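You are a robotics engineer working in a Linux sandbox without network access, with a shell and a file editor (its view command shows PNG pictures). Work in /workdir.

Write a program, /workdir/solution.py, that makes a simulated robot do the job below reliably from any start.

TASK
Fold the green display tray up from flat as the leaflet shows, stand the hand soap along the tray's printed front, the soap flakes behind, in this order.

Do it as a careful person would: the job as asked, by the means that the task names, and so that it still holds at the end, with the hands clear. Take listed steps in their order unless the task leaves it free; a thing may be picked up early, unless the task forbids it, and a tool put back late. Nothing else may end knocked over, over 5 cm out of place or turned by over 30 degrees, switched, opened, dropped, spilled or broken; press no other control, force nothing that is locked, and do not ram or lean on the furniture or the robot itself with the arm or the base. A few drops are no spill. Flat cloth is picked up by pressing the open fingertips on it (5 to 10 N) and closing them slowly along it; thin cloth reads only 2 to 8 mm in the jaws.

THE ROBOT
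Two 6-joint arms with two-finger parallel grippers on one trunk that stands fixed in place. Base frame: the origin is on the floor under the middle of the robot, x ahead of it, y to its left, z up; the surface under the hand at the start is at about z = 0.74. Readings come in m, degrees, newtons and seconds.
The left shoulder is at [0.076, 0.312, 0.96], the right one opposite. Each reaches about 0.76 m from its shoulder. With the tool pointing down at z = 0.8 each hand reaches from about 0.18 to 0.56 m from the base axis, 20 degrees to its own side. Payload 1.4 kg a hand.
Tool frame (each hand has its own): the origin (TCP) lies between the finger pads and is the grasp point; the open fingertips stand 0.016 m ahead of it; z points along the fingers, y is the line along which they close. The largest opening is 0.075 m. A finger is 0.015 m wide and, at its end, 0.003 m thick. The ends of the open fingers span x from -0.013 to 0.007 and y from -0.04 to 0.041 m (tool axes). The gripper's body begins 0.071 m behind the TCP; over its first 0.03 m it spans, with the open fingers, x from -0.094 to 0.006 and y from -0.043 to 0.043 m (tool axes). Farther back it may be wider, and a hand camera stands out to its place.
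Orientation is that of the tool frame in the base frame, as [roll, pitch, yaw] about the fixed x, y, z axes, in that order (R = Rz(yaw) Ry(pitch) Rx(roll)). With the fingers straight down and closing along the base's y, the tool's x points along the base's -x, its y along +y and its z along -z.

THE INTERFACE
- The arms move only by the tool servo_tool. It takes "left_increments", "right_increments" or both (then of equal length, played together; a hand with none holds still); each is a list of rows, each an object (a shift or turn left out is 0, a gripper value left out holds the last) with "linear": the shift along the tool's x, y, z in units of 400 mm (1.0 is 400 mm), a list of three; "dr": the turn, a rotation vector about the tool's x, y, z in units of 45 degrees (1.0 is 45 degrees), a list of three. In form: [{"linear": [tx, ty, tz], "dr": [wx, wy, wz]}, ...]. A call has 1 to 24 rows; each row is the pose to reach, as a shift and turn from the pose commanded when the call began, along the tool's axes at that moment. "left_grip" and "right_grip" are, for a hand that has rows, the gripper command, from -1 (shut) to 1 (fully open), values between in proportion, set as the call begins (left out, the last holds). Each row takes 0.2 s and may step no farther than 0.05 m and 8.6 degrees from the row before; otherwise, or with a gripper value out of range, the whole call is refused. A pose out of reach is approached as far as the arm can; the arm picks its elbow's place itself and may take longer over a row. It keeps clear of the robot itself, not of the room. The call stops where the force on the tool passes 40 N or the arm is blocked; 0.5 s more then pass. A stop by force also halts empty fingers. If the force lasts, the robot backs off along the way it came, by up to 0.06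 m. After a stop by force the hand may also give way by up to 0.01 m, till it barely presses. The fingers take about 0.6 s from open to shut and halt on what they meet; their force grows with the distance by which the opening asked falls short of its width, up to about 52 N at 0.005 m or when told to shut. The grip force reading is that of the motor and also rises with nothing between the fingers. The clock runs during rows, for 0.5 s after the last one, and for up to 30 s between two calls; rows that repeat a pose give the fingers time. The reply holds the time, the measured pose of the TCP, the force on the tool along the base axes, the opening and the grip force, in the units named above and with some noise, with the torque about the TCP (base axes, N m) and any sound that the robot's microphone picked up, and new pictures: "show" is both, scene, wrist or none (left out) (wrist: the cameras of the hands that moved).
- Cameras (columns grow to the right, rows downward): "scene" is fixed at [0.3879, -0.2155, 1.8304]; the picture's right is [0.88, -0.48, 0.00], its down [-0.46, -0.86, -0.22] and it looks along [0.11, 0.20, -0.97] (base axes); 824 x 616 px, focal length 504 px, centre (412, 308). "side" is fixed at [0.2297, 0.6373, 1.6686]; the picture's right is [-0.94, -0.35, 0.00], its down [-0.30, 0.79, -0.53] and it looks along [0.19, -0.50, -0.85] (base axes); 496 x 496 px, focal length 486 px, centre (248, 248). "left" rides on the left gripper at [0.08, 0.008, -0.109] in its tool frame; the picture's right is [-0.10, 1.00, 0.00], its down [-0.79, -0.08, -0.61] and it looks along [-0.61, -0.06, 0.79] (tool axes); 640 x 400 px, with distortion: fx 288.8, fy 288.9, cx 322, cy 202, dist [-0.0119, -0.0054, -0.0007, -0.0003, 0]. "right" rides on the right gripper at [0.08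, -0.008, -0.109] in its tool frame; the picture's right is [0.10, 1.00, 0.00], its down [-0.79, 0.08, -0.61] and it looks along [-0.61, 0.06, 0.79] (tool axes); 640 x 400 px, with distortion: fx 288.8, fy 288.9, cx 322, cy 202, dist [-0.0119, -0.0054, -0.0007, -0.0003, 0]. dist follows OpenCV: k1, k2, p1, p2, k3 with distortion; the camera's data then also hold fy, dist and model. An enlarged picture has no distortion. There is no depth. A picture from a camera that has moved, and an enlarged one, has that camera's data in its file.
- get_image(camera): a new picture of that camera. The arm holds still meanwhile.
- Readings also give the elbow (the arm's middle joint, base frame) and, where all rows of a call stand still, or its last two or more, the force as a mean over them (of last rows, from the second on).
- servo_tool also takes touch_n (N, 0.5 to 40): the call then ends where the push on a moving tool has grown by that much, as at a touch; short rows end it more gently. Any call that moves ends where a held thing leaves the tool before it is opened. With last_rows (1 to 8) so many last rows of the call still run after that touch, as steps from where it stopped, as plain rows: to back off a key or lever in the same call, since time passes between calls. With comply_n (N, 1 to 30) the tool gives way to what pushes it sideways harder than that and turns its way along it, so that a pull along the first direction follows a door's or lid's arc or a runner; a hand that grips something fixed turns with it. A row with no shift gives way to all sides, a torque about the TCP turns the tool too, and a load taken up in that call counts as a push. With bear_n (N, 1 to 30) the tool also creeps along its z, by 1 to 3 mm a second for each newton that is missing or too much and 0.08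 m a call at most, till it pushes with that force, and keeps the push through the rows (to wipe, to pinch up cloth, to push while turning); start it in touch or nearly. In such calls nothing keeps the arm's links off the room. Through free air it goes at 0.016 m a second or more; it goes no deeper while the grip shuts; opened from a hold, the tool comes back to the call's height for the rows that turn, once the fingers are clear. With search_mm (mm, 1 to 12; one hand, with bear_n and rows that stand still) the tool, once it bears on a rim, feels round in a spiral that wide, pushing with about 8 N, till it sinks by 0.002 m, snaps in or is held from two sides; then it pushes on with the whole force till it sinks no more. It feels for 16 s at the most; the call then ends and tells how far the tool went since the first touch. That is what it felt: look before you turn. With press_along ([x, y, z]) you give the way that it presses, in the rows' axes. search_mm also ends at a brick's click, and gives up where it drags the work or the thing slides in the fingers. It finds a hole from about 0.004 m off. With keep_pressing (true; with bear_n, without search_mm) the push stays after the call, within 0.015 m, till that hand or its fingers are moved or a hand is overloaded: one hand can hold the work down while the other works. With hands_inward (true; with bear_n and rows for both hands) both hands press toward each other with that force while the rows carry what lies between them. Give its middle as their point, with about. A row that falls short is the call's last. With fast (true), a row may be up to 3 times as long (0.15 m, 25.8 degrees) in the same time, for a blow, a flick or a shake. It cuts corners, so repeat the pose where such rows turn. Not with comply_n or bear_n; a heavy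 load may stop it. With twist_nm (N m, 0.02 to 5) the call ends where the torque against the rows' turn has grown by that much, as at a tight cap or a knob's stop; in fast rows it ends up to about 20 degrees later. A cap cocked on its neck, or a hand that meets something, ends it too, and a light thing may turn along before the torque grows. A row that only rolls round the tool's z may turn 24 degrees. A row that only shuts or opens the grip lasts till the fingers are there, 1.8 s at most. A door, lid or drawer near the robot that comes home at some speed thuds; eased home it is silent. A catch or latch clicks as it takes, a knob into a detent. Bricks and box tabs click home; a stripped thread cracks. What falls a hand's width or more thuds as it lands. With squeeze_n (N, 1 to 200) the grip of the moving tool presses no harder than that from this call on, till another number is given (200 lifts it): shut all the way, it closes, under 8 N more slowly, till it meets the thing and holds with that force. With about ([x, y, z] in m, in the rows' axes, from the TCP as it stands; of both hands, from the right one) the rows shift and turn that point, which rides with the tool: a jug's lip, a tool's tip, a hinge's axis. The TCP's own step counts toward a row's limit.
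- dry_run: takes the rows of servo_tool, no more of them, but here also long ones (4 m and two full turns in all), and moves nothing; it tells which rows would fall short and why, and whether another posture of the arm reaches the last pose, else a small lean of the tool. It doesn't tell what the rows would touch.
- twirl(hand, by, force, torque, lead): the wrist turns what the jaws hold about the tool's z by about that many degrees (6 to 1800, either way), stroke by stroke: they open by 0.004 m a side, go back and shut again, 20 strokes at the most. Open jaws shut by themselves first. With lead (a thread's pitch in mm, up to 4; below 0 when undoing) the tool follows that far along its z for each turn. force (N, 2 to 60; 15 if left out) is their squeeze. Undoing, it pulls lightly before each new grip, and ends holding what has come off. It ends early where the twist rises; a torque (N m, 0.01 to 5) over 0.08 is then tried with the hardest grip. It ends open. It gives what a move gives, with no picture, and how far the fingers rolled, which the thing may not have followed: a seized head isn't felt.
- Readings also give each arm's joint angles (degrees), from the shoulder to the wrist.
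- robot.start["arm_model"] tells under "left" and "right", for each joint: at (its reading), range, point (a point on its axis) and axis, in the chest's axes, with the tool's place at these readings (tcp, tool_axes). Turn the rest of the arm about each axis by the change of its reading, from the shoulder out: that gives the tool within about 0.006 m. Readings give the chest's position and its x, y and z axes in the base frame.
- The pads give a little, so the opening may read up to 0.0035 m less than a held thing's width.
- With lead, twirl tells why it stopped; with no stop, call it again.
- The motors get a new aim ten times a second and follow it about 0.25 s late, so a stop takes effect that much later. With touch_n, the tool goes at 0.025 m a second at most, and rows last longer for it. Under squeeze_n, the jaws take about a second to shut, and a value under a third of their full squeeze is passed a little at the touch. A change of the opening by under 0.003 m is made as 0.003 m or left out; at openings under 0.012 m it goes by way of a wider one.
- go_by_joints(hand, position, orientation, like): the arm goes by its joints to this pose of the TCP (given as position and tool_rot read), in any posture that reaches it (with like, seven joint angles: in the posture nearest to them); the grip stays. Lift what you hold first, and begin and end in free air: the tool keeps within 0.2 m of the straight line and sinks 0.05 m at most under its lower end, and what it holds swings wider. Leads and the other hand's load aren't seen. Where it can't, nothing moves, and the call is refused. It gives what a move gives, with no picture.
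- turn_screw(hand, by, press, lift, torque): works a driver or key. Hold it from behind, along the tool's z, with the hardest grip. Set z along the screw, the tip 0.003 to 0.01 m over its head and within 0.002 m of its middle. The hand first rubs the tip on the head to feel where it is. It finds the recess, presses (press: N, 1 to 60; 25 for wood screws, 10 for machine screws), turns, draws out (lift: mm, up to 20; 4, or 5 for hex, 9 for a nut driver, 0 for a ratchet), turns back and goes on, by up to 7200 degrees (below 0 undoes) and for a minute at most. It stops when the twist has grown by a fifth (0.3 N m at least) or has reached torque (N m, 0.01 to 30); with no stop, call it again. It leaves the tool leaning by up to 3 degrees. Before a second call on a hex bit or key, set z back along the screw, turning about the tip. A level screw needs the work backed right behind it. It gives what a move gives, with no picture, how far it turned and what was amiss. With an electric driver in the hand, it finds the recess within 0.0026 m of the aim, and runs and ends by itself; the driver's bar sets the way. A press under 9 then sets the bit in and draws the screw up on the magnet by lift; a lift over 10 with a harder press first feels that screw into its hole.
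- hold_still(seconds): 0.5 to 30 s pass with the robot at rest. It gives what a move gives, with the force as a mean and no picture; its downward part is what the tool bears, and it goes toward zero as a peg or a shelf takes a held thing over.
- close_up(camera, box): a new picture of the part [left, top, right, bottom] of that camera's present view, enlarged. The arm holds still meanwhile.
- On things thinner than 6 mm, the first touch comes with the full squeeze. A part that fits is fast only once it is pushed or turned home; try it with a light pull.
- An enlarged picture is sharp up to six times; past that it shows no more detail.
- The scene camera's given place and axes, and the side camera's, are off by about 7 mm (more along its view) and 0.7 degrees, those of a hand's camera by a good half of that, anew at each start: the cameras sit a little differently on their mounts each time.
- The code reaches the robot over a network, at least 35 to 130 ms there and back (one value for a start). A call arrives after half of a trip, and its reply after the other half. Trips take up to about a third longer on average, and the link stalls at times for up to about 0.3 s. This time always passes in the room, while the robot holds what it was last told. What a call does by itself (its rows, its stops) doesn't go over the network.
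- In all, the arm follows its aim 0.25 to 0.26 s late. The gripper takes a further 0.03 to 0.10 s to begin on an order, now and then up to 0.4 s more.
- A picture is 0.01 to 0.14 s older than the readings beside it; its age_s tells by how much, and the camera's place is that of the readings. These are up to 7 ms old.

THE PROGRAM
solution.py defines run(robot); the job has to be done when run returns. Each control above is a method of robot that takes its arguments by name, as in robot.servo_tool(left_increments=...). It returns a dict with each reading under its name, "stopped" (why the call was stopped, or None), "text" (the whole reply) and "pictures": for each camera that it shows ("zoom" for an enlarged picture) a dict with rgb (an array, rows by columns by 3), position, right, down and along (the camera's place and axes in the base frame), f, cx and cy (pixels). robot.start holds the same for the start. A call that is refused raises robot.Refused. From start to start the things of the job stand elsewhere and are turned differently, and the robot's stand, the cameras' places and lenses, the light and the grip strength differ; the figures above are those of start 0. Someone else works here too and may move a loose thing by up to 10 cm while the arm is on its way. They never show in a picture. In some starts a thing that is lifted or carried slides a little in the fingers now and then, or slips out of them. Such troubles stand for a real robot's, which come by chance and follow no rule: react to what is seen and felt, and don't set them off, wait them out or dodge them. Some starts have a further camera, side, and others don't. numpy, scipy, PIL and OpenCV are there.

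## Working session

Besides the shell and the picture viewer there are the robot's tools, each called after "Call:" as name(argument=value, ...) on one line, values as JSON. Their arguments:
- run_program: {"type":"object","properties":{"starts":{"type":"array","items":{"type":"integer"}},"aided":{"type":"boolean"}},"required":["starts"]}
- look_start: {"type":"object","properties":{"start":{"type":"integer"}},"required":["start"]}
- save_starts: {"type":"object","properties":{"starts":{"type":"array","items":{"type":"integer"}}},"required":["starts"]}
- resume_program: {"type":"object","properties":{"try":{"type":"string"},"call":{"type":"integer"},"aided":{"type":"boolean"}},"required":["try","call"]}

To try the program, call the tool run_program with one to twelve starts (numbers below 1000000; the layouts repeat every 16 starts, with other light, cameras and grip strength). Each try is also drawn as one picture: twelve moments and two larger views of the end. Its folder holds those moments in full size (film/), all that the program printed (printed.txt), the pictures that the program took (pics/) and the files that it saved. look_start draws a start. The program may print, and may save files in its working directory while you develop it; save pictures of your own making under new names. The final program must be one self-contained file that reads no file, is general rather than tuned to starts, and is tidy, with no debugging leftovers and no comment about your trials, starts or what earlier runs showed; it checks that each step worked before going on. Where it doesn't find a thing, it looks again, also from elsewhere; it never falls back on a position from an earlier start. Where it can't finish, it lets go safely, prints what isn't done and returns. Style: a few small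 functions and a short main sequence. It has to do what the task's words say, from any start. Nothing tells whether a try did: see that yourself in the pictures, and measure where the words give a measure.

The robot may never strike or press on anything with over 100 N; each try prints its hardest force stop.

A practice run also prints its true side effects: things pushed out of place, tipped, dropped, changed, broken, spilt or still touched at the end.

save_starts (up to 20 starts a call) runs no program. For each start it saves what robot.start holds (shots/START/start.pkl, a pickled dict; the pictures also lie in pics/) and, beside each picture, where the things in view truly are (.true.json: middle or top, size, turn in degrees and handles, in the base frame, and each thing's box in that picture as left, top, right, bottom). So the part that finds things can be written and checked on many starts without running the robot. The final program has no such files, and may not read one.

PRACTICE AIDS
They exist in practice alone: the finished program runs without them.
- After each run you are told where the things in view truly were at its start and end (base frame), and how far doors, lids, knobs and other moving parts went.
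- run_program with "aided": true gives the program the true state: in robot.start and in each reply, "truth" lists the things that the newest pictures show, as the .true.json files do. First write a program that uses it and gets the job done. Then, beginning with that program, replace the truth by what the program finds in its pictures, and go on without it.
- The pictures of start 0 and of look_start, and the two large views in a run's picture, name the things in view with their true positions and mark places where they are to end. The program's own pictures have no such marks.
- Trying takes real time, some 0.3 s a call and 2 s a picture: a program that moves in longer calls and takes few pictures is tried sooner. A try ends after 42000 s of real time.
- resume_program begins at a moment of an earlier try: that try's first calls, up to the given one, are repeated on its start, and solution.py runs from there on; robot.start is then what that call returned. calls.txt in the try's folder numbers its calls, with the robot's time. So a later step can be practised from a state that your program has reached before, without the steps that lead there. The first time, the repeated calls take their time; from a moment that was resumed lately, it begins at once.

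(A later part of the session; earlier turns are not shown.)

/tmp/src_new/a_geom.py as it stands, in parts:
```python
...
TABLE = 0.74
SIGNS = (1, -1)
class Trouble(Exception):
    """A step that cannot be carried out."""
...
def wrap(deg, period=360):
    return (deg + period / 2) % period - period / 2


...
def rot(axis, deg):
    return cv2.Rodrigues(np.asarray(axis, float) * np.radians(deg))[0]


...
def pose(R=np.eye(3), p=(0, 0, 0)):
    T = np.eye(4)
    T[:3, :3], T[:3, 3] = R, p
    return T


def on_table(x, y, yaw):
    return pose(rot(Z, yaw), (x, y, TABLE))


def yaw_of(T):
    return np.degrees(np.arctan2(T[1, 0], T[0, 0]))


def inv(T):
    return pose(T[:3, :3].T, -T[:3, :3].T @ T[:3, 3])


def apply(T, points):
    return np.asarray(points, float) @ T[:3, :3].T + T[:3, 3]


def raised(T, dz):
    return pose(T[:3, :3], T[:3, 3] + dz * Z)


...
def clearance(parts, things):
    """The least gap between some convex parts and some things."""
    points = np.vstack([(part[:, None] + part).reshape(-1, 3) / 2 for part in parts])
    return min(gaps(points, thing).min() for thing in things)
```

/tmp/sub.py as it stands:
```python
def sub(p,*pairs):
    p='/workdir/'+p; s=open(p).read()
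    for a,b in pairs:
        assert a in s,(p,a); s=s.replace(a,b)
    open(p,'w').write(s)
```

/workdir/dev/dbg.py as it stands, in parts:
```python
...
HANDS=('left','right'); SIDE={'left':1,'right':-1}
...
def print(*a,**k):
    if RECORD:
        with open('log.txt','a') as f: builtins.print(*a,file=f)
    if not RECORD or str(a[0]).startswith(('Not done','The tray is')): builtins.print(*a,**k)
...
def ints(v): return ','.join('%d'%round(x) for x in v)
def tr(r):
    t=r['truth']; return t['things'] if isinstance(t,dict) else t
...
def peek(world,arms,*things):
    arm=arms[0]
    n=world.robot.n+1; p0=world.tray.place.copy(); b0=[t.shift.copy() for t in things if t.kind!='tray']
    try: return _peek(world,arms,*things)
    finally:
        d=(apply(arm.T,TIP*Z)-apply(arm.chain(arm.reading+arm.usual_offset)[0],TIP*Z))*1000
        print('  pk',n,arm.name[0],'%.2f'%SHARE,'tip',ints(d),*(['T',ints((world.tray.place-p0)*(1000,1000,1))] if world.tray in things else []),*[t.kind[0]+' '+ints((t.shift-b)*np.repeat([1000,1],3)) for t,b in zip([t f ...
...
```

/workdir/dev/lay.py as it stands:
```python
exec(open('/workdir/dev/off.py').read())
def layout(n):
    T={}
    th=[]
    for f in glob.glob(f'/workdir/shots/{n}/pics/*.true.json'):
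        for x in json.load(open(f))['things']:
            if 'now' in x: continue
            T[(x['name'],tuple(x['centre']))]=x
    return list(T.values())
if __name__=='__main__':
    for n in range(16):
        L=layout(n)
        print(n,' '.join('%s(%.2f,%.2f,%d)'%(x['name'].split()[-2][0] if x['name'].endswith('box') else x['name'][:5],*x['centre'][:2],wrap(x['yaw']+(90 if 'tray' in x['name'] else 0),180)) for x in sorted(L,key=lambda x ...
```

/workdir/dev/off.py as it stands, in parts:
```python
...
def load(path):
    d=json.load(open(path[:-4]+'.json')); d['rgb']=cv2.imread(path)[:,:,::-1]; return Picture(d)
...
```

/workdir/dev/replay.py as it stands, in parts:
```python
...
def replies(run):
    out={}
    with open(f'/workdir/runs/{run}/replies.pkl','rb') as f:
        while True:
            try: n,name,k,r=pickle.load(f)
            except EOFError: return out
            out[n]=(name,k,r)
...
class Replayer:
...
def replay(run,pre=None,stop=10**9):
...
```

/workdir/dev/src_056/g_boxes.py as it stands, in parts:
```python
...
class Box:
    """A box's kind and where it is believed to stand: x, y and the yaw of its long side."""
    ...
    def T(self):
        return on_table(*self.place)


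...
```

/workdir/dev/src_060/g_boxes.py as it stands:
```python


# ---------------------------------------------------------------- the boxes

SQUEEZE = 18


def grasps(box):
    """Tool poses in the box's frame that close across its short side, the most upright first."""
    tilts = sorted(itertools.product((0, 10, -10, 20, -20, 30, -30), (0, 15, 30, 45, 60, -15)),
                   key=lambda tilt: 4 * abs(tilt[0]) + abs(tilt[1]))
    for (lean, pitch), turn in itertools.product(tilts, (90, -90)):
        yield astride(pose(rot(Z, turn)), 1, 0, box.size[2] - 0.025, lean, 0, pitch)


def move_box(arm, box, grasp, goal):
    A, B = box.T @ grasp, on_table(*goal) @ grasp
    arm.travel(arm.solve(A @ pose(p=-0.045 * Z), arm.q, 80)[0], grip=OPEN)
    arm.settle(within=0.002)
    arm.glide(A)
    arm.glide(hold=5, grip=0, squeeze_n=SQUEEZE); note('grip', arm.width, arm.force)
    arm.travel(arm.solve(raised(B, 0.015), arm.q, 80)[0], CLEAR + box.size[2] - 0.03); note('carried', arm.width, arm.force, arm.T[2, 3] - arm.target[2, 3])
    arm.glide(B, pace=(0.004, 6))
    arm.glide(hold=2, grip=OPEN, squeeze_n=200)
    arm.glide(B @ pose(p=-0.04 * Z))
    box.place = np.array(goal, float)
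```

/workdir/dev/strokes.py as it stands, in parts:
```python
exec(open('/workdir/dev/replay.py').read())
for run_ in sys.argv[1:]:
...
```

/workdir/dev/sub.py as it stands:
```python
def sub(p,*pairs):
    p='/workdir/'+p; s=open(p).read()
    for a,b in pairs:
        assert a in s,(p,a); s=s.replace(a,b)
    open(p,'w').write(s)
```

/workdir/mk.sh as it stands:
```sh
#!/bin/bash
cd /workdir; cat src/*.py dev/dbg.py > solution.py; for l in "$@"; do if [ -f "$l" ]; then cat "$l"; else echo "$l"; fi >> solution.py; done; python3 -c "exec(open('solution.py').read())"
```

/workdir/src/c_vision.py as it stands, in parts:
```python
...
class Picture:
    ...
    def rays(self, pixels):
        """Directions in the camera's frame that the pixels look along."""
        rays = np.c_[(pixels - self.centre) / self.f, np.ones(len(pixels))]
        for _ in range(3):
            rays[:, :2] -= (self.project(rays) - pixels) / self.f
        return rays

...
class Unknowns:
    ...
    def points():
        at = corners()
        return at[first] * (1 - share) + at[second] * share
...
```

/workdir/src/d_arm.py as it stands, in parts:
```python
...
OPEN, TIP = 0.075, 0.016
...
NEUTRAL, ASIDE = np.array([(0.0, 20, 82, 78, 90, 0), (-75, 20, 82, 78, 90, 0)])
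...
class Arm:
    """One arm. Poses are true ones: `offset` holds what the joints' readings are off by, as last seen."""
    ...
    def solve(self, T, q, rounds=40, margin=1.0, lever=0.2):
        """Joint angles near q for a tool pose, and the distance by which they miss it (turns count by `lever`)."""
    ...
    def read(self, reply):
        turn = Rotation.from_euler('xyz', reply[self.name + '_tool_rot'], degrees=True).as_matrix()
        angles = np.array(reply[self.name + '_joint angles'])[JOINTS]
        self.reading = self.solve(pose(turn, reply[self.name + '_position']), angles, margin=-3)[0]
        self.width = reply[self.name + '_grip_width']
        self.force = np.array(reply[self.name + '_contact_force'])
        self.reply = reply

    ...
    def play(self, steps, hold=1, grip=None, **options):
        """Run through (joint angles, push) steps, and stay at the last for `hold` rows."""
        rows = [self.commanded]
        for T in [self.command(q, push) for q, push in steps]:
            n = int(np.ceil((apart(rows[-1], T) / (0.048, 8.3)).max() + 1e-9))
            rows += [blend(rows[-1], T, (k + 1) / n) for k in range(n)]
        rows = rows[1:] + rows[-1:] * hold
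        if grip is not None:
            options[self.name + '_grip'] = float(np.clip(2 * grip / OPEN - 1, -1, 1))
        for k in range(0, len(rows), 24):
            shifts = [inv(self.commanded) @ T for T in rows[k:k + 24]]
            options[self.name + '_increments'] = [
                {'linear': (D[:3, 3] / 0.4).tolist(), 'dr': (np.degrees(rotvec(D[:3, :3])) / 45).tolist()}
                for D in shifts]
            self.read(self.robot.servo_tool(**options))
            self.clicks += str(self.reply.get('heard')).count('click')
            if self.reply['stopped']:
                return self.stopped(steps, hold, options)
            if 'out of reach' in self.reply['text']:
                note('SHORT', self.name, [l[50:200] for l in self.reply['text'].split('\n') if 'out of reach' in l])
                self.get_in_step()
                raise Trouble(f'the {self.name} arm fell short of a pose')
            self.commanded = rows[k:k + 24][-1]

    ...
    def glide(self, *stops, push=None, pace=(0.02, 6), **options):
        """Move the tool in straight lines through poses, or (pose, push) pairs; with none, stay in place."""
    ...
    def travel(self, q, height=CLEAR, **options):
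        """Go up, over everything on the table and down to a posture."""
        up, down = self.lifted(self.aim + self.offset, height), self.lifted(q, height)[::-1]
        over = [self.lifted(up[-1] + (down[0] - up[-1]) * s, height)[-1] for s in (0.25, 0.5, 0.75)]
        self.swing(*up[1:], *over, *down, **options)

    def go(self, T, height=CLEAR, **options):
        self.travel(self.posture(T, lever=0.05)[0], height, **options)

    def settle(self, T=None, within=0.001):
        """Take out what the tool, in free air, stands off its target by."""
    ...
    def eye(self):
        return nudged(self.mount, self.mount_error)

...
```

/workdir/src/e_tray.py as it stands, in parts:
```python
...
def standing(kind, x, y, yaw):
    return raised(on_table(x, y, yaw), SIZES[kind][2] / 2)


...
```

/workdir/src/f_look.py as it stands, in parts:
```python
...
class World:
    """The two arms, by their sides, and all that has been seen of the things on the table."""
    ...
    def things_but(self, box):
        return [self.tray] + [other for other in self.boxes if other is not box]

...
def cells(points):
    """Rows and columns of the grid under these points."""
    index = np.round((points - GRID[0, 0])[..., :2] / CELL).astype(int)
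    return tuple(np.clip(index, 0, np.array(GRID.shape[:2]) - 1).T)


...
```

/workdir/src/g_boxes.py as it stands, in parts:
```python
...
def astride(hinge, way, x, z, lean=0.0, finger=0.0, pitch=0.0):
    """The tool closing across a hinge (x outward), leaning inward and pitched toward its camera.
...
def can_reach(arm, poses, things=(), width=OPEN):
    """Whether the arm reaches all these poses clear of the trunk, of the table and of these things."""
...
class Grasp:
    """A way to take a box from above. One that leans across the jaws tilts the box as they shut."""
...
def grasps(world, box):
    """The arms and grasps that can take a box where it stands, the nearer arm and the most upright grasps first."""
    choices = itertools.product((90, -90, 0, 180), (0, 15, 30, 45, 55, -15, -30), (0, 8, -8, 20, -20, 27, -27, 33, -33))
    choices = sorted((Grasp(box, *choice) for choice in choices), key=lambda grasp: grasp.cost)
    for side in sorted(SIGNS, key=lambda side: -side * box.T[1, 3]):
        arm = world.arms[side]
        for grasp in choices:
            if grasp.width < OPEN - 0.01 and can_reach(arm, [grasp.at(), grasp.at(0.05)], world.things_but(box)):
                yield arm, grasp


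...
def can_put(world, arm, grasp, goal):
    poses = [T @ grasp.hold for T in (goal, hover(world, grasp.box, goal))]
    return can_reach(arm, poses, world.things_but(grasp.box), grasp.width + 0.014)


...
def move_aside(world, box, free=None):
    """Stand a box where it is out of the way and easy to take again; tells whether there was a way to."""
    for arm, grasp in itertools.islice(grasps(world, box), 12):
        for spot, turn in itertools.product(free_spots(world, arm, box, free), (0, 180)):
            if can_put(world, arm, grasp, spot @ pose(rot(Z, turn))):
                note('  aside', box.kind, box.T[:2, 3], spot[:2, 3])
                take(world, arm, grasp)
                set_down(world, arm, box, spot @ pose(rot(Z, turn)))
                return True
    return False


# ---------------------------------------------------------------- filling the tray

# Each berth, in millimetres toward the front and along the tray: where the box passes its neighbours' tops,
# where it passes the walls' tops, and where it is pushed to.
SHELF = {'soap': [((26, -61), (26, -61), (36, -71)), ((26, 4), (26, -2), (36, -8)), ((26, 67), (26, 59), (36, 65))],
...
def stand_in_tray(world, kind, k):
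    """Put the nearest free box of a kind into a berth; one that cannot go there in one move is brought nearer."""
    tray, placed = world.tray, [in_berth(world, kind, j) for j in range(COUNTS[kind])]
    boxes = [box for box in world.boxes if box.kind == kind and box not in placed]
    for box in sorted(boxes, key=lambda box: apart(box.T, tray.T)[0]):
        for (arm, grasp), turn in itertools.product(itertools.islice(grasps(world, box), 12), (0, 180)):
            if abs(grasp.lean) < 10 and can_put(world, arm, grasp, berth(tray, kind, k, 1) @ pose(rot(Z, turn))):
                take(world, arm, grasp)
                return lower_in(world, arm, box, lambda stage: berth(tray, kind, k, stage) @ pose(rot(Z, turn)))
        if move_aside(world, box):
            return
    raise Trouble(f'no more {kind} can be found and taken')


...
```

```bash
cd /workdir && python3 - <<'E'
import sys; sys.path.insert(0,'dev')
from sub import sub
sub('src/g_boxes.py',
('(0, 8, -8, 20, -20, 27, -27, 33, -33))','(0, 8, -8))'),
('if abs(grasp.lean) < 10 and can_put(','if can_put('),
('''    raise Trouble(f'no more {kind} can be found and taken')
''','''    if not any(turn_box(world, box) for box in boxes):
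        raise Trouble(f'no more {kind} can be found and taken')
'''),
('''

# ---------------------------------------------------------------- filling the tray
''','''

def turn_box(world, box):
    """Brush a far box that stands broadside low on one end, so that it turns; tells whether there was a way to."""
    arm, (length, depth, height) = world.arms[1 if box.T[1, 3] > 0 else -1], box.size
    along, across = apply(inv(box.T), arm.points[0])[:2]
    frame, others = raised(box.T, -height / 2) @ pose(rot(Z, np.copysign(90, -across))), world.things_but(box)

    def at(way, x, y):
        return astride(frame @ pose(p=way * (y - length / 2) * Y), way, x - depth / 2, 0.025, 60)

    def space(way):
        corners = apply(frame @ pose(rot(Z, -45 * way), way * 0.05 * Y) @ inv(frame), box.corners())
        free = min(world.room[cells(corners)].min(), clearance([corners], others), 0.03)
        return free + 0.01 * way * along * np.sign(across)

    for way in sorted(SIGNS, key=space, reverse=True):
        start, end = at(way, 0.016, -0.022), at(way, -0.008, 0.075)
        if space(way) > 0.005 and can_reach(arm, [raised(start, 0.1), start, end], others, 0.002):
            arm.other.travel(ASIDE)
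            arm.go(raised(start, 0.1), grip=OPEN)
            peek(world, [arm], box)
            arm.glide(start, grip=0)
            arm.settle(within=0.002)
            arm.glide(end, at(way, -0.02, 0.055), pace=(0.008, 6))
            world.boxes.remove(box)
            return True
    return False


# ---------------------------------------------------------------- filling the tray
'''))
E
cat > /tmp/far.py <<'E'
exec(open('/workdir/dev/lay.py').read().split("if __name__")[0])
class Rb(Fake): pass
W=World(Rb(5)); W.tray.place[:]=(0.4,0,0); arm=W.arms[-1]
for x,y in ((.698,-.195),(.71,-.388),(.76,-.3),(.62,-.3)):
  for yaw in (60,75,90,105,120):
    b=Box('flakes',standing('flakes',x,y,yaw)); length,depth,height=b.size
    along, across = apply(inv(b.T), arm.points[0])[:2]
    frame=raised(b.T, -height / 2) @ pose(rot(Z, np.copysign(90, -across)))
    o=[]
    for way in SIGNS:
      for lean in (50,60,70):
        def at(way, x, y): return astride(frame @ pose(p=way * (y - length / 2) * Y), way, x - depth / 2, 0.025, lean)
        start, end = at(way, 0.016, -0.022), at(way, -0.008, 0.075)
        o.append('%d/%d:'%(way,lean)+''.join('01'[can_reach(arm,[T],(),0.002)] for T in (raised(start,.1),start,end)))
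    az=np.degrees(np.arctan2(*(b.T[:2,3]-arm.points[0,:2])[::-1]))
    print(x,y,yaw,'alpha %d'%wrap(yaw-az,180),'pref',np.sign(along*across),*o)
E
python3 /tmp/far.py
```

```text
0.698 -0.195 60 alpha 50 pref -1.0 1/50:000 1/60:110 1/70:100 -1/50:001 -1/60:001 -1/70:000
0.698 -0.195 75 alpha 65 pref -1.0 1/50:111 1/60:111 1/70:100 -1/50:111 -1/60:111 -1/70:100
0.698 -0.195 90 alpha 80 pref -1.0 1/50:111 1/60:111 1/70:100 -1/50:111 -1/60:111 -1/70:100
0.698 -0.195 105 alpha -84 pref 1.0 1/50:111 1/60:111 1/70:100 -1/50:111 -1/60:111 -1/70:100
0.698 -0.195 120 alpha -69 pref 1.0 1/50:111 1/60:111 1/70:100 -1/50:111 -1/60:111 -1/70:100
0.71 -0.388 60 alpha 67 pref -1.0 1/50:111 1/60:111 1/70:100 -1/50:111 -1/60:111 -1/70:100
0.71 -0.388 75 alpha 82 pref -1.0 1/50:111 1/60:111 1/70:100 -1/50:111 -1/60:111 -1/70:100
0.71 -0.388 90 alpha -82 pref 1.0 1/50:111 1/60:111 1/70:100 -1/50:111 -1/60:111 -1/70:100
0.71 -0.388 105 alpha -67 pref 1.0 1/50:011 1/60:111 1/70:100 -1/50:111 -1/60:111 -1/70:100
0.71 -0.388 120 alpha -52 pref 1.0 1/50:001 1/60:001 1/70:000 -1/50:000 -1/60:110 -1/70:100
0.76 -0.3 60 alpha 59 pref -1.0 1/50:110 1/60:111 1/70:100 -1/50:001 -1/60:001 -1/70:000
0.76 -0.3 75 alpha 74 pref -1.0 1/50:111 1/60:111 1/70:100 -1/50:001 -1/60:111 -1/70:100
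0.76 -0.3 90 alpha 89 pref -1.0 1/50:111 1/60:111 1/70:100 -1/50:111 -1/60:111 -1/70:100
0.76 -0.3 105 alpha -75 pref 1.0 1/50:001 1/60:111 1/70:100 -1/50:111 -1/60:111 -1/70:100
0.76 -0.3 120 alpha -60 pref 1.0 1/50:001 1/60:001 1/70:000 -1/50:110 -1/60:111 -1/70:100
0.62 -0.3 60 alpha 59 pref -1.0 1/50:110 1/60:111 1/70:100 -1/50:111 -1/60:111 -1/70:100
0.62 -0.3 75 alpha 74 pref -1.0 1/50:111 1/60:111 1/70:100 -1/50:111 -1/60:111 -1/70:100
0.62 -0.3 90 alpha 89 pref -1.0 1/50:111 1/60:111 1/70:100 -1/50:111 -1/60:111 -1/70:100
0.62 -0.3 105 alpha -75 pref 1.0 1/50:111 1/60:111 1/70:100 -1/50:111 -1/60:111 -1/70:100
0.62 -0.3 120 alpha -60 pref 1.0 1/50:111 1/60:111 1/70:100 -1/50:110 -1/60:111 -1/70:100
```

```bash
cd /workdir && python3 - <<'E'
import sys; sys.path.insert(0,'dev')
from sub import sub
sub('src/g_boxes.py',
('''        free = min(world.room[cells(corners)].min(), clearance([corners], others), 0.03)
        return free + 0.01 * way * along * np.sign(across)

    for way in sorted(SIGNS, key=space, reverse=True):
''','''        return min(world.room[cells(corners)].min(), clearance([corners], others), 0.03)

    for way in sorted(SIGNS, key=lambda way: 0.08 * way * along * np.sign(across) - space(way)):
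'''))
E
./mk.sh "RESUME='071_start29/pre699'" "TRIES=5"
```

```text
(no output)
```

Call:
resume_program(try="071_start29", call=699, aided=true)

```text
start 29: the program ran to its end; ended at 1880 s after 119 calls; force stops 0; side effects: none; picture: runs/074_start29/film.png
truly, at the start (base frame, m): green display tray middle [0.462, 0.059, 0.741], turned -24.0 degrees; hand soap box middle [0.632, 0.325, 0.78], turned 54.0 degrees; hand soap box middle [0.399, 0.346, 0.78], turned -80.0 degrees; hand soap box middle [0.516, 0.289, 0.78], turned -154.0 degrees; soap flakes box middle [0.387, -0.252, 0.802], turned 140.0 degrees; soap flakes box middle [0.71, -0.388, 0.802], turned 78.0 degrees; green display tray left front ear middle [0.306, 0.034, 0.741], turned to 0.0 degrees (shut 90.0, open 0.0); green display tray front wall middle [0.426, -0.022, 0.741], turned to 0.0 degrees (shut 90.0, open 0.0); green display tray left outer wall middle [0.339, 0.114, 0.741], turned to 0.0 degrees (shut 90.0, open 0.0); green display tray left wall top middle [0.311, 0.126, 0.741], turned to -0.0 degrees (shut 90.0, open 0.0); green display tray left inner wall middle [0.285, 0.138, 0.741], turned to -0.0 degrees (shut 90.0, open 0.0); green display tray left back ear middle [0.377, 0.192, 0.741], turned to 0.0 degrees (shut 90.0, open 0.0); green display tray right front ear middle [0.547, -0.075, 0.741], turned to 0.0 degrees (shut 90.0, open 0.0); green display tray back wall middle [0.498, 0.139, 0.741], turned to 0.0 degrees (shut 90.0, open 0.0); green display tray right outer wall middle [0.585, 0.003, 0.741], turned to 0.0 degrees (shut 90.0, open 0.0); green display tray right wall top middle [0.612, -0.009, 0.741], turned to 0.0 degrees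 (shut 90.0, open 0.0)
truly, at the end (base frame, m): green display tray middle [0.386, 0.007, 0.741], turned -90.0 degrees; hand soap box middle [0.353, -0.059, 0.783], turned -90.0 degrees; hand soap box middle [0.353, 0.07, 0.783], turned 91.0 degrees; hand soap box middle [0.353, 0.005, 0.783], turned 90.0 degrees; soap flakes box middle [0.417, 0.058, 0.805], turned -90.0 degrees; soap flakes box middle [0.73, -0.338, 0.802], turned 51.0 degrees; green display tray right wall top middle [0.387, -0.098, 0.794], turned to 93.5 degrees (shut 90.0, open 0.0); green display tray left wall top middle [0.386, 0.112, 0.794], turned to 93.4 degrees (shut 90.0, open 0.0); green display tray right front ear middle [0.352, -0.098, 0.767], turned to 89.5 degrees (shut 90.0, open 0.0); green display tray right outer wall middle [0.387, -0.101, 0.768], turned to 89.5 degrees (shut 90.0, open 0.0); green display tray right inner wall middle [0.387, -0.094, 0.768], turned to 85.7 degrees (shut 90.0, open 0.0); green display tray right back ear middle [0.422, -0.098, 0.767], turned to 89.5 degrees (shut 90.0, open 0.0); green display tray left front ear middle [0.351, 0.112, 0.767], turned to 89.5 degrees (shut 90.0, open 0.0); green display tray left outer wall middle [0.385, 0.116, 0.768], turned to 89.5 degrees (shut 90.0, open 0.0); green display tray left inner wall middle [0.386, 0.109, 0.768], turned to 85.8 degrees (shut 90.0, open 0.0); green display tray left back ear middle [0.42, 0.113, 0.767], turned to 89.5 degrees (shut 90.0, open 0.0)
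truly, parts that move: green display tray left front ear turns from 90 (shut) to 0 (open) degrees: 0 at the start, -5.5 to 172 on the way, 89.5 at the end; green display tray front wall turns from 90 (shut) to 0 (open) degrees: 0 at the start, 0 to 138.6 on the way, 89.4 at the end; green display tray left outer wall turns from 90 (shut) to 0 (open) degrees: 0 at the start, -0.1 to 89.9 on the way, 89.5 at the end; green display tray left wall top turns from 90 (shut) to 0 (open) degrees: -0 at the start, -0.4 to 95.1 on the way, 93.4 at the end; green display tray left inner wall turns from 90 (shut) to 0 (open) degrees: -0 at the start, -0 to 106.9 on the way, 85.8 at the end; green display tray left back ear turns from 90 (shut) to 0 (open) degrees: 0 at the start, -6.7 to 172 on the way, 89.5 at the end; green display tray right front ear turns from 90 (shut) to 0 (open) degrees: 0 at the start, -5.5 to 172 on the way, 89.5 at the end; green display tray back wall turns from 90 (shut) to 0 (open) degrees: 0 at the start, 0 to 139.6 on the way, 89.4 at the end
```

```bash
cd /workdir && cut -c1-110 runs/074_start29/log.txt | grep -v "lag\|^\[" | head -50; cat > /tmp/a.py <<'E'
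exec(open('/workdir/dev/replay.py').read())
run_=sys.argv[1]
R=replies(run_); rb=Replayer('071_start29',0,0); arm=Arm(rb,-1); last=None
for n in sorted(R):
    name,k,r=R[n]
    if isinstance(r,str) or 'right_position' not in r: continue
    arm.read(r); t=[x for x in tr(r) if 'flakes' in x['name'] and x['centre'][0]>0.6] if r.get('truth') else []
    if arm.T[0,3]>0.6: print(n,name[:5],''.join(h[0] for h in HANDS if h+'_increments' in k),ints(1000*apply(arm.T,TIP*Z)),ints(100*arm.T[:3,2]),'w%.0f'%(1000*arm.width),ints(arm.force),*[[v for k,v in x.items() if k in('centre','yaw','tilt')] for x in t])
E
python3 /tmp/a.py 074_start29 | head -40
```

```text
== stand flakes box 1 in the tray
  pk 709 r 1.00 tip 1,0,1 f 1,-3,0,0,0,0
  grip -90 30 0 0.055
  pk 720 r 0.95 tip -1,-2,-1 T 0,0,0 f 4,0,6,0,0,0
  pk 729 r 0.90 tip -1,-2,-2 T 1,-1,0 f 0,0,0,0,0,0
== stand flakes box 2 in the tray
  pk 751 r 1.00 tip 1,1,3 f 0,-2,0,0,0,-1
  box flakes [ 0.7227 -0.3501] 0.79 False
  box flakes [ 0.7227 -0.3502] 0.79 False
== stand flakes box 2 in the tray
Trouble: no more flakes can be found and taken
== stand flakes box 2 in the tray
Trouble: no more flakes can be found and taken
== stand flakes box 2 in the tray
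Trouble: no more flakes can be found and taken
== stand flakes box 2 in the tray
Trouble: no more flakes can be found and taken
749 servo r 641,-383,929 80,-2,-60 w75 -10,3,0 [[0.71, -0.388, 0.802], 78.0, 0]
750 servo r 682,-460,881 87,-17,-46 w75 0,0,2 [[0.71, -0.388, 0.802], 78.0, 0]
752 servo r 682,-463,778 86,-17,-47 w0 -7,3,5 [[0.71, -0.388, 0.802], 78.0, 0]
753 servo r 685,-460,780 87,-17,-46 w0 -1,0,3 [[0.71, -0.388, 0.802], 78.0, 0]
754 servo r 684,-457,779 87,-16,-46 w0 0,0,3 [[0.71, -0.388, 0.802], 78.0, 0]
755 servo r 683,-457,775 87,-16,-47 w0 -1,0,3 [[0.71, -0.388, 0.802], 78.0, 0]
756 servo r 662,-373,776 87,-16,-47 w0 7,-1,-5 [[0.729, -0.339, 0.802], 51.0, 0]
```

```bash
cd /workdir && python3 - <<'E'
s=open('src/g_boxes.py').read()
a=s.index('def turn_box('); b=s.index('# ---------------------------------------------------------------- filling')
s=s[:a]+'''def turn_box(world, box):
    """Swing a far box that stands broadside round by a low push on one end; tells whether there was a way to."""
    arm, others = world.arms[1 if box.T[1, 3] > 0 else -1], world.things_but(box)
    along, across = apply(inv(box.T), arm.points[0])[:2]
    outward = rot(Z, np.degrees(np.arctan2(*(box.T[:2, 3] - arm.points[0, :2])[::-1])))
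    foot = pose(rot(Z, np.copysign(90, -across)), -box.size[2] / 2 * Z)     # x away from the arm, y along the box

    def swung(way, angle):
        pivot = foot @ pose(p=(0.06, 0.03 * way, 0))
        return box.T @ pivot @ pose(rot(Z, -way * angle)) @ inv(pivot)

    def at(way, angle, gap=0.0):
        point = apply(swung(way, angle) @ foot, (-box.size[1] / 4, -way * (box.size[0] / 2 + 0.005 + gap), 0))
        return astride(pose(outward, point), way, 0, 0.025, 60)

    def space(way):
        corners = apply(swung(way, 55) @ inv(box.T), box.corners())
        return min(world.room[cells(corners)].min(), clearance([corners], others), 0.03)

    for way in sorted(SIGNS, key=lambda way: 0.08 * way * along * np.sign(across) - space(way)):
        start = at(way, 0, 0.025)
        if space(way) > 0.005 and can_reach(arm, [raised(start, 0.1), start, at(way, 55)], others, 0.002):
            arm.other.travel(ASIDE)
            arm.go(raised(start, 0.1), grip=OPEN)
            peek(world, [arm], box)
            arm.glide(at(way, 0, 0.025), grip=0)
            arm.settle(within=0.002)
            arm.glide(*[at(way, angle) for angle in range(0, 56, 11)], at(way, 55, 0.025), pace=(0.006, 6))
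            world.boxes.remove(box)
            return True
    return False


'''+s[b:]
open('src/g_boxes.py','w').write(s)
E
ls runs/074_start29 | grep pre; ./mk.sh "RESUME='074_start29/pre739'" "TRIES=4"
```

```text
pre699.pkl
pre741.pkl
pre756.pkl
pre786.pkl
pre795.pkl
pre804.pkl
pre813.pkl
```

```bash
cd /workdir && ./mk.sh "RESUME='074_start29/pre741'" "TRIES=4"
```

```text
(no output)
```

Call:
resume_program(try="074_start29", call=741, aided=true)

```text
start 29: the program ran to its end; ended at 2143 s after 151 calls; force stops 0; side effects: none; picture: runs/075_start29/film.png
truly, at the start (base frame, m): green display tray middle [0.462, 0.059, 0.741], turned -24.0 degrees; hand soap box middle [0.632, 0.325, 0.78], turned 54.0 degrees; hand soap box middle [0.399, 0.346, 0.78], turned -80.0 degrees; hand soap box middle [0.516, 0.289, 0.78], turned -154.0 degrees; soap flakes box middle [0.387, -0.252, 0.802], turned 140.0 degrees; soap flakes box middle [0.71, -0.388, 0.802], turned 78.0 degrees; green display tray left front ear middle [0.306, 0.034, 0.741], turned to 0.0 degrees (shut 90.0, open 0.0); green display tray front wall middle [0.426, -0.022, 0.741], turned to 0.0 degrees (shut 90.0, open 0.0); green display tray left outer wall middle [0.339, 0.114, 0.741], turned to 0.0 degrees (shut 90.0, open 0.0); green display tray left wall top middle [0.311, 0.126, 0.741], turned to -0.0 degrees (shut 90.0, open 0.0); green display tray left inner wall middle [0.285, 0.138, 0.741], turned to -0.0 degrees (shut 90.0, open 0.0); green display tray left back ear middle [0.377, 0.192, 0.741], turned to 0.0 degrees (shut 90.0, open 0.0); green display tray right front ear middle [0.547, -0.075, 0.741], turned to 0.0 degrees (shut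 90.0, open 0.0); green display tray back wall middle [0.498, 0.139, 0.741], turned to 0.0 degrees (shut 90.0, open 0.0); green display tray right outer wall middle [0.585, 0.003, 0.741], turned to 0.0 degrees (shut 90.0, open 0.0); green display tray right wall top middle [0.612, -0.009, 0.741], turned to 0.0 degrees (shut 90.0, open 0.0)
truly, at the end (base frame, m): green display tray middle [0.388, 0.005, 0.741], turned -91.0 degrees; hand soap box middle [0.353, -0.06, 0.783], turned -90.0 degrees; hand soap box middle [0.355, 0.069, 0.783], turned 89.0 degrees; hand soap box middle [0.354, 0.004, 0.783], turned 90.0 degrees; soap flakes box middle [0.421, 0.055, 0.805], turned -91.0 degrees; soap flakes box middle [0.725, -0.349, 0.802], turned 61.0 degrees; green display tray right wall top middle [0.386, -0.1, 0.794], turned to 93.5 degrees (shut 90.0, open 0.0); green display tray left wall top middle [0.39, 0.11, 0.794], turned to 93.4 degrees (shut 90.0, open 0.0); green display tray right outer wall middle [0.386, -0.104, 0.768], turned to 89.5 degrees (shut 90.0, open 0.0); green display tray right inner wall middle [0.386, -0.097, 0.768], turned to 85.7 degrees (shut 90.0, open 0.0); green display tray left outer wall middle [0.39, 0.113, 0.768], turned to 89.5 degrees (shut 90.0, open 0.0); green display tray left inner wall middle [0.39, 0.106, 0.768], turned to 85.8 degrees (shut 90.0, open 0.0); green display tray back wall middle [0.45, 0.004, 0.768], turned to 89.4 degrees (shut 90.0, open 0.0); green display tray front wall middle [0.326, 0.006, 0.768], turned to 89.4 degrees (shut 90.0, open 0.0)
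truly, parts that move: green display tray left front ear turns from 90 (shut) to 0 (open) degrees: 0 at the start, 0 to 89.5 on the way, 89.5 at the end; green display tray front wall turns from 90 (shut) to 0 (open) degrees: 0 at the start, 0 to 89.4 on the way, 89.4 at the end; green display tray left outer wall turns from 90 (shut) to 0 (open) degrees: 0 at the start, 0 to 89.5 on the way, 89.5 at the end; green display tray left wall top turns from 90 (shut) to 0 (open) degrees: -0 at the start, -0 to 93.4 on the way, 93.4 at the end; green display tray left inner wall turns from 90 (shut) to 0 (open) degrees: -0 at the start, -0 to 85.8 on the way, 85.8 at the end; green display tray left back ear turns from 90 (shut) to 0 (open) degrees: 0 at the start, 0 to 89.5 on the way, 89.5 at the end; green display tray right front ear turns from 90 (shut) to 0 (open) degrees: 0 at the start, 0 to 0 on the way, 0 at the end; green display tray back wall turns from 90 (shut) to 0 (open) degrees: 0 at the start, 0 to 89.4 on the way, 89.4 at the end
```

```bash
cd /workdir; cut -c1-110 runs/075_start29/log.txt | grep -v "lag\|^\[" | head -50; python3 /tmp/a.py 075_start29 | head -40
```

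```text
== stand flakes box 2 in the tray
  pk 751 r 1.00 tip 1,1,3 f -1,-2,0,0,0,-1
  box flakes [ 0.7023 -0.3929] 0.72 False
  box flakes [ 0.7038 -0.3937] 0.73 False
  box flakes [ 0.7013 -0.4019] 0.99 True
== stand flakes box 2 in the tray
  pk 793 r 1.00 tip 1,0,3 f 0,5,0,0,0,0
  box flakes [ 0.7065 -0.3817] 0.74 False
  box flakes [ 0.707  -0.3821] 0.75 False
== stand flakes box 2 in the tray
  pk 828 r 1.00 tip 1,1,3 f -2,-3,0,0,0,-2
  box flakes [ 0.7106 -0.3709] 0.95 False
  box flakes [ 0.7113 -0.3704] 0.89 False
== stand flakes box 2 in the tray
  pk 862 r 1.00 tip 1,1,3 f -1,-3,0,0,0,0
  box flakes [ 0.7161 -0.3614] 0.76 False
  box flakes [ 0.7164 -0.3618] 0.77 False
749 servo r 640,-390,931 81,1,-59 w75 -9,4,-1 [[0.71, -0.388, 0.802], 78.0, 0]
750 servo r 679,-466,882 88,-12,-46 w75 0,0,3 [[0.71, -0.388, 0.802], 78.0, 0]
752 servo r 678,-469,778 87,-13,-47 w0 -6,3,5 [[0.71, -0.388, 0.802], 78.0, 0]
753 servo r 680,-468,780 88,-13,-46 w0 1,-1,3 [[0.71, -0.388, 0.802], 78.0, 0]
754 servo r 678,-469,779 88,-13,-46 w0 0,0,3 [[0.71, -0.388, 0.802], 78.0, 0]
755 servo r 678,-466,777 88,-12,-47 w0 -2,-1,3 [[0.71, -0.388, 0.802], 78.0, 0]
756 servo r 669,-347,779 88,-12,-46 w0 -5,0,2 [[0.712, -0.381, 0.802], 75.0, 0]
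757 servo r 645,-346,776 88,-11,-47 w0 5,-1,-5 [[0.712, -0.381, 0.802], 75.0, 0]
791 servo r 642,-446,930 76,-6,-65 w75 0,1,2 [[0.712, -0.381, 0.802], 75.0, 0]
792 servo r 673,-458,878 88,-11,-47 w75 1,0,2 [[0.712, -0.381, 0.802], 75.0, 0]
794 servo r 673,-459,774 87,-12,-48 w0 -6,2,4 [[0.712, -0.381, 0.802], 75.0, 0]
795 servo r 674,-459,775 87,-12,-47 w0 -8,3,3 [[0.712, -0.381, 0.802], 75.0, 0]
796 servo r 673,-338,776 88,-12,-46 w0 -7,0,3 [[0.715, -0.37, 0.802], 70.0, 0]
797 servo r 650,-338,778 88,-11,-46 w0 6,-1,-5 [[0.715, -0.37, 0.802], 70.0, 0]
826 servo r 637,-390,927 77,-1,-64 w75 0,0,3 [[0.715, -0.37, 0.802], 70.0, 0]
827 servo r 677,-438,878 88,-8,-46 w75 1,1,3 [[0.715, -0.37, 0.802], 70.0, 0]
829 servo r 674,-442,776 88,-9,-47 w0 -6,4,3 [[0.715, -0.37, 0.802], 70.0, 0]
830 servo r 678,-323,775 88,-9,-47 w0 -7,-1,4 [[0.72, -0.358, 0.802], 65.0, 0]
831 servo r 657,-321,778 88,-9,-46 w0 6,0,-5 [[0.72, -0.358, 0.802], 65.0, 0]
860 servo r 665,-408,929 85,-5,-52 w75 1,0,3 [[0.72, -0.358, 0.802], 65.0, 0]
861 servo r 672,-420,879 88,-7,-46 w75 0,0,3 [[0.72, -0.358, 0.802], 65.0, 0]
863 servo r 671,-427,775 88,-7,-47 w0 -6,2,4 [[0.72, -0.358, 0.802], 65.0, 0]
864 servo r 672,-428,776 88,-8,-46 w0 -3,2,2 [[0.72, -0.358, 0.802], 65.0, 0]
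865 servo r 689,-309,779 88,-8,-46 w0 -8,0,4 [[0.725, -0.349, 0.802], 61.0, 0]
866 servo r 666,-306,775 88,-7,-47 w0 7,0,-6 [[0.725, -0.349, 0.802], 61.0, 0]
```

```bash
cd /workdir && cat > /tmp/far.py <<'E'
exec(open('/workdir/dev/lay.py').read().split("if __name__")[0])
class Rb(Fake): pass
W=World(Rb(5)); W.tray.place[:]=(0.4,0,0); arm=W.arms[-1]
print(arm.points[0], arm.limits.T)
for lean in (0,8,14):
 print('lean',lean)
 for r in (.64,.66,.68,.70,.72,.74,.76):
  o=[]
  for al in range(0,75,5):
    b=Box('flakes',standing('flakes',arm.points[0,0]+r,arm.points[0,1],al))
    p=[p for p in (45,55,65,72) if (g:=Grasp(b,90,p,-lean)) and can_reach(arm,[g.at(),g.at(0.05)])]
    o.append('%2s'%(p[0] if p else '.'))
  print(r,*o)
E
python3 /tmp/far.py
```

```text
[ 0.0598 -0.3     0.9191] [[-148.  -88.    2.  -88.    2. -118.]
 [ 173.  118.  175.   88.  178.  118.]]
lean 0
0.64 45 45 45 45 45 45 45 55 55 55 65 65 72  .  .
0.66 45 45 45 45 55 55 55 55 55 65 65 72  .  .  .
0.68 55 55 55 55 55 55 55 65 65 65 72  .  .  .  .
0.7 55 55 55 55 65 65 65 65 72  .  .  .  .  .  .
0.72 65 65 65 65 65 65 72 72  .  .  .  .  .  .  .
0.74 65 65 65 72 72 72  .  .  .  .  .  .  .  .  .
0.76 72 72 72  .  .  .  .  .  .  .  .  .  .  .  .
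lean 8
0.64 45 45 45 45 45 45 45 45 45 45 55 55 65 72  .
0.66 45 45 45 45 45 45 45 45 55 55 55 65 72  .  .
0.68 55 55 55 55 55 55 55 55 55 65 65 72  .  .  .
0.7 55 55 55 55 55 55 55 65 65 65 72  .  .  .  .
0.72 65 65 65 65 65 65 65 65 72  .  .  .  .  .  .
0.74 65 65 65 65 65 72 72  .  .  .  .  .  .  .  .
0.76 72 72 72 72 72  .  .  .  .  .  .  .  .  .  .
lean 14
0.64 45 45 45 45 45 45 45 45 45 45 45 45 45 55  .
0.66 45 45 45 45 45 45 45 45 45 45 45 55 65  .  .
0.68 55 55 55 45 45 45 45 55 55 55 55 65  .  .  .
0.7 55 55 55 55 55 55 55 55 55 65 65  .  .  .  .
0.72 65 65 65 65 65 65 65 65 65 72  .  .  .  .  .
0.74 65 65 65 65 65 65 65 72  .  .  .  .  .  .  .
0.76 72 72 72 72 72  .  .  .  .  .  .  .  .  .  .
```

```bash
cd /workdir && cat > /tmp/p.py <<'E'
import numpy as np
def sim(x0,slope,L,mu,c=50):
    p=np.array([x0,-47.]); C=np.zeros(2); th=0; d=np.array([-slope,1.]);d/=np.hypot(*d)
    for s in np.arange(0,L,0.5):
        R=np.array([[np.cos(th),-np.sin(th)],[np.sin(th),np.cos(th)]]); r=R.T@(p-C); v=R.T@d*0.5
        if r[0]<-27: break
        M=np.eye(2)+np.outer([-r[1],r[0]],[-r[1],r[0]])/c**2
        v=v+np.array([0,r[1]+47]); f=np.linalg.solve(M,v)
        if abs(f[0])>mu*f[1]:
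            f=np.array([mu*np.sign(f[0]),1]); f*=v[1]/(M@f)[1]
        C+=R@f; th+=(r[0]*f[1]-r[1]*f[0])/c**2; p=p+d*.5
    return -np.degrees(th),C
for mu in (0,.1,.2,.3): print('test1',mu,sim(-17,.25,75,mu),'test2',sim(-16,.85,60,mu))
for x0,slope,L in ((-14,0,110),(-12,.05,120),(-10,.1,110),(-8,.15,110),(-6,.2,110),(-10,.1,130)):
    print(x0,slope,L,' | '.join(' '.join('%d(%d,%d)'%(a,*C) for e in (-7,0,7) for a,C in [sim(x0+e,slope,L,mu)]) for mu in (.1,.3,.8)))
E
python3 /tmp/p.py
```

```text
test1 0 (np.float64(24.248092059611665), array([10.18281159, 52.13712553])) test2 (np.float64(7.2138612824620445), array([ 0.83909445, 14.90354453]))
test1 0.1 (np.float64(28.158878897570197), array([ 8.457665  , 55.70769934])) test2 (np.float64(9.959912762269028), array([-0.34841382, 17.09370592]))
test1 0.2 (np.float64(29.685943083749088), array([ 6.33559698, 56.18966081])) test2 (np.float64(13.222855334488747), array([-1.77975625, 19.58616804]))
test1 0.3 (np.float64(30.78022608094104), array([ 5.00419011, 56.52569784])) test2 (np.float64(16.591020421011862), array([-3.44559506, 21.91474981]))
-14 0 110 38(26,85) 29(22,96) 16(13,106) | 40(25,84) 30(21,96) 16(13,106) | 41(25,84) 30(21,96) 16(13,106)
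-12 0.05 120 41(26,87) 33(22,102) 19(10,115) | 45(24,89) 35(19,103) 20(9,115) | 47(22,90) 35(19,103) 20(9,115)
-10 0.1 110 38(21,82) 29(16,95) 16(5,105) | 41(18,84) 32(12,96) 18(3,106) | 42(16,85) 32(12,96) 18(3,106)
-8 0.15 110 37(18,82) 29(13,94) 16(2,104) | 41(14,84) 32(8,96) 18(-1,105) | 43(11,85) 33(8,96) 18(-1,105)
-6 0.2 110 35(15,79) 28(10,93) 17(1,103) | 40(11,83) 32(4,95) 19(-5,105) | 44(7,85) 33(3,96) 19(-5,105)
-10 0.1 130 39(22,84) 36(22,107) 21(9,122) | 49(22,93) 39(17,109) 23(5,124) | 53(18,95) 41(15,110) 23(5,124)
```

```bash
cd /workdir && cat > /tmp/b.py <<'E'
exec(open('/workdir/dev/lay.py').read().split("if __name__")[0])
for n,px in ((5,[(406,156),(647,223)]),(13,[((958-742)/.9,193/.9),((1117-742)/.9,140/.9)])):
    p=load(f'/workdir/shots/{n}/pics/000_scene.png'); r=p.rays(np.array(px,float))@p.T[:3,:3].T
    print(n,p.T[:3,3]+r*((TABLE-p.T[2,3])/r[:,2:]))
E
python3 /tmp/b.py; grep -o '"name": "[^"]*"' shots/5/pics/*.true.json | cut -d: -f3 | sort -u | grep -v tray
```

```text
5 [[ 0.8331  0.171   0.74  ]
 [ 0.7425 -0.2673  0.74  ]]
13 [[ 0.8028  0.2254  0.74  ]
 [ 0.6803 -0.1738  0.74  ]]
 "hand soap box"
 "soap flakes box"
```

```bash
cd /workdir && python3 - <<'E'
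s=open('src/g_boxes.py').read()
a=s.index('def turn_box('); b=s.index('# ---------------------------------------------------------------- filling')
s=s[:a]+'''def turn_box(world, box):
    """Draw one end of a far box that stands broadside round with a finger's pad; tells whether there was a way to."""
    arm, others = world.arms[1 if box.T[1, 3] > 0 else -1], world.things_but(box)
    along, across = apply(inv(box.T), arm.points[0])[:2]
    foot = pose(rot(Z, np.copysign(90, -across)), -box.size[2] / 2 * Z)     # x away from the arm, y along the box

    def swung(way, angle):
        pivot = foot @ pose(p=(0.07, 0.04 * way, 0))
        return box.T @ pivot @ pose(rot(Z, -way * angle)) @ inv(pivot)

    def at(way, angle, gap=0.0):
        point = apply(swung(way, angle) @ foot, (-0.008, -way * (box.size[0] / 2 + gap), 0))
        return astride(on_table(*point[:2], yaw_of(box.T @ foot) + 28 * way - 90), 1, 0, 0.06, 0, way * OPEN / 2, 55)

    def corners(way):
        return apply(swung(way, 55) @ inv(box.T), box.corners())

    def merit(way):
        return np.minimum(world.room[cells(corners(way))], 0.03).mean() - 0.08 * way * along * np.sign(across)

    for way in sorted(SIGNS, key=merit, reverse=True):
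        start = at(way, 0, 0.02)
        if clearance([corners(way)], others) > 0.01 and can_reach(arm, [raised(start, 0.09), start, at(way, 55)], others):
            arm.other.travel(ASIDE)
            arm.go(raised(start, 0.09), grip=OPEN)
            peek(world, [arm], box)
            arm.settle(at(way, 0, 0.02), 0.002)
            arm.glide(*[at(way, angle, -0.008) for angle in range(0, 56, 11)], at(way, 55, 0.015), pace=(0.006, 6))
            world.boxes.remove(box)
            return True
    return False


'''+s[b:]
open('src/g_boxes.py','w').write(s)
E
sed -i 's/(0, 15, 30, 45, 55, -15, -30), (0, 8, -8))/(0, 15, 30, 45, 55, 65, -15, -30), (0, 8, -8))/' src/g_boxes.py; ./mk.sh "RESUME='074_start29/pre741'" "TRIES=3"
```

```text
(no output)
```

Call:
resume_program(try="074_start29", call=741, aided=true)

```text
start 29: the program ran to its end; ended at 1761 s after 32 calls; force stops 0; side effects: none; picture: runs/076_start29/film.png
truly, at the start (base frame, m): green display tray middle [0.462, 0.059, 0.741], turned -24.0 degrees; hand soap box middle [0.632, 0.325, 0.78], turned 54.0 degrees; hand soap box middle [0.399, 0.346, 0.78], turned -80.0 degrees; hand soap box middle [0.516, 0.289, 0.78], turned -154.0 degrees; soap flakes box middle [0.387, -0.252, 0.802], turned 140.0 degrees; soap flakes box middle [0.71, -0.388, 0.802], turned 78.0 degrees; green display tray left front ear middle [0.306, 0.034, 0.741], turned to 0.0 degrees (shut 90.0, open 0.0); green display tray front wall middle [0.426, -0.022, 0.741], turned to 0.0 degrees (shut 90.0, open 0.0); green display tray left outer wall middle [0.339, 0.114, 0.741], turned to 0.0 degrees (shut 90.0, open 0.0); green display tray left wall top middle [0.311, 0.126, 0.741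], turned to -0.0 degrees (shut 90.0, open 0.0); green display tray left inner wall middle [0.285, 0.138, 0.741], turned to -0.0 degrees (shut 90.0, open 0.0); green display tray left back ear middle [0.377, 0.192, 0.741], turned to 0.0 degrees (shut 90.0, open 0.0); green display tray right front ear middle [0.547, -0.075, 0.741], turned to 0.0 degrees (shut 90.0, open 0.0); green display tray back wall middle [0.498, 0.139, 0.741], turned to 0.0 degrees (shut 90.0, open 0.0); green display tray right outer wall middle [0.585, 0.003, 0.741], turned to 0.0 degrees (shut 90.0, open 0.0); green display tray right wall top middle [0.612, -0.009, 0.741], turned to 0.0 degrees (shut 90.0, open 0.0)
truly, at the end (base frame, m): green display tray middle [0.388, 0.005, 0.741], turned -91.0 degrees; hand soap box middle [0.353, -0.06, 0.783], turned -90.0 degrees; hand soap box middle [0.355, 0.069, 0.783], turned 89.0 degrees; hand soap box middle [0.354, 0.004, 0.783], turned 90.0 degrees; soap flakes box middle [0.421, 0.055, 0.805], turned -91.0 degrees; soap flakes box middle [0.71, -0.388, 0.802], turned 78.0 degrees; green display tray right wall top middle [0.386, -0.1, 0.794], turned to 93.5 degrees (shut 90.0, open 0.0); green display tray left wall top middle [0.39, 0.11, 0.794], turned to 93.4 degrees (shut 90.0, open 0.0); green display tray right outer wall middle [0.386, -0.104, 0.768], turned to 89.5 degrees (shut 90.0, open 0.0); green display tray right inner wall middle [0.386, -0.097, 0.768], turned to 85.7 degrees (shut 90.0, open 0.0); green display tray left outer wall middle [0.39, 0.113, 0.768], turned to 89.5 degrees (shut 90.0, open 0.0); green display tray left inner wall middle [0.39, 0.106, 0.768], turned to 85.8 degrees (shut 90.0, open 0.0);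 green display tray front wall middle [0.326, 0.006, 0.768], turned to 89.4 degrees (shut 90.0, open 0.0); green display tray back wall middle [0.45, 0.004, 0.768], turned to 89.4 degrees (shut 90.0, open 0.0)
truly, parts that move: green display tray left front ear turns from 90 (shut) to 0 (open) degrees: 0 at the start, 0 to 0 on the way, 0 at the end; green display tray front wall turns from 90 (shut) to 0 (open) degrees: 0 at the start, 0 to 89.4 on the way, 89.4 at the end; green display tray left outer wall turns from 90 (shut) to 0 (open) degrees: 0 at the start, 0 to 89.5 on the way, 89.5 at the end; green display tray left wall top turns from 90 (shut) to 0 (open) degrees: -0 at the start, -0 to 93.4 on the way, 93.4 at the end; green display tray left inner wall turns from 90 (shut) to 0 (open) degrees: -0 at the start, -0 to 85.8 on the way, 85.8 at the end; green display tray left back ear turns from 90 (shut) to 0 (open) degrees: 0 at the start, 0 to 0 on the way, 0 at the end; green display tray right front ear turns from 90 (shut) to 0 (open) degrees: 0 at the start, 0 to 0 on the way, 0 at the end; green display tray back wall turns from 90 (shut) to 0 (open) degrees: 0 at the start, 0 to 89.4 on the way, 89.4 at the end
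```

```bash
cd /workdir; cut -c1-110 runs/076_start29/log.txt | grep -v "lag\|^\[" | head -50; python3 /tmp/a.py 076_start29 | head -40
```

```text
== stand flakes box 2 in the tray
Trouble: no more flakes can be found and taken
== stand flakes box 2 in the tray
Trouble: no more flakes can be found and taken
== stand flakes box 2 in the tray
Trouble: no more flakes can be found and taken
```

```bash
cd /workdir && cat > /tmp/far.py <<'E'
exec(open('/workdir/dev/lay.py').read().split("if __name__")[0])
class Rb(Fake): pass
W=World(Rb(5)); W.tray.place[:]=(0.4,0,0); arm=W.arms[-1]
for x,y,yaw in ((.698,-.195,97),(.71,-.388,78),(.71,-.388,90),(.71,-.388,55),(.76,-.3,85)):
    box=Box('flakes',standing('flakes',x,y,yaw))
    along, across = apply(inv(box.T), arm.points[0])[:2]
    foot = pose(rot(Z, np.copysign(90, -across)), -box.size[2] / 2 * Z)
    def swung(way, angle):
        pivot = foot @ pose(p=(0.07, 0.04 * way, 0))
        return box.T @ pivot @ pose(rot(Z, -way * angle)) @ inv(pivot)
    for way in SIGNS:
      o=[]
      for psi in (22,28):
       for pitch,z in ((50,.055),(55,.06),(62,.07),(68,.08)):
        def at(way, angle, gap=0.0):
          point = apply(swung(way, angle) @ foot, (-0.008, -way * (box.size[0] / 2 + gap), 0))
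          return astride(on_table(*point[:2], yaw_of(box.T @ foot) + psi * way - 90), 1, 0, z, 0, way * OPEN / 2, pitch)
        start=at(way,0,.02)
        o.append('%d/%d:'%(psi,pitch)+''.join('01'[can_reach(arm,[T])] for T in (raised(start,.09),start,at(way,55))))
      print(x,y,yaw,way,*o)
E
python3 /tmp/far.py
```

```text
0.698 -0.195 97 1 22/50:000 22/55:000 22/62:000 22/68:000 28/50:000 28/55:000 28/62:000 28/68:000
0.698 -0.195 97 -1 22/50:000 22/55:000 22/62:000 22/68:000 28/50:000 28/55:000 28/62:000 28/68:000
0.71 -0.388 78 1 22/50:000 22/55:000 22/62:000 22/68:000 28/50:000 28/55:000 28/62:000 28/68:000
0.71 -0.388 78 -1 22/50:000 22/55:000 22/62:000 22/68:000 28/50:000 28/55:000 28/62:000 28/68:000
0.71 -0.388 90 1 22/50:000 22/55:000 22/62:000 22/68:000 28/50:000 28/55:000 28/62:000 28/68:000
0.71 -0.388 90 -1 22/50:000 22/55:000 22/62:000 22/68:000 28/50:000 28/55:000 28/62:000 28/68:000
0.71 -0.388 55 1 22/50:000 22/55:000 22/62:000 22/68:000 28/50:000 28/55:000 28/62:000 28/68:000
0.71 -0.388 55 -1 22/50:000 22/55:000 22/62:000 22/68:000 28/50:000 28/55:000 28/62:000 28/68:000
0.76 -0.3 85 1 22/50:000 22/55:000 22/62:000 22/68:000 28/50:000 28/55:000 28/62:000 28/68:000
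0.76 -0.3 85 -1 22/50:000 22/55:000 22/62:000 22/68:000 28/50:000 28/55:000 28/62:000 28/68:000
```

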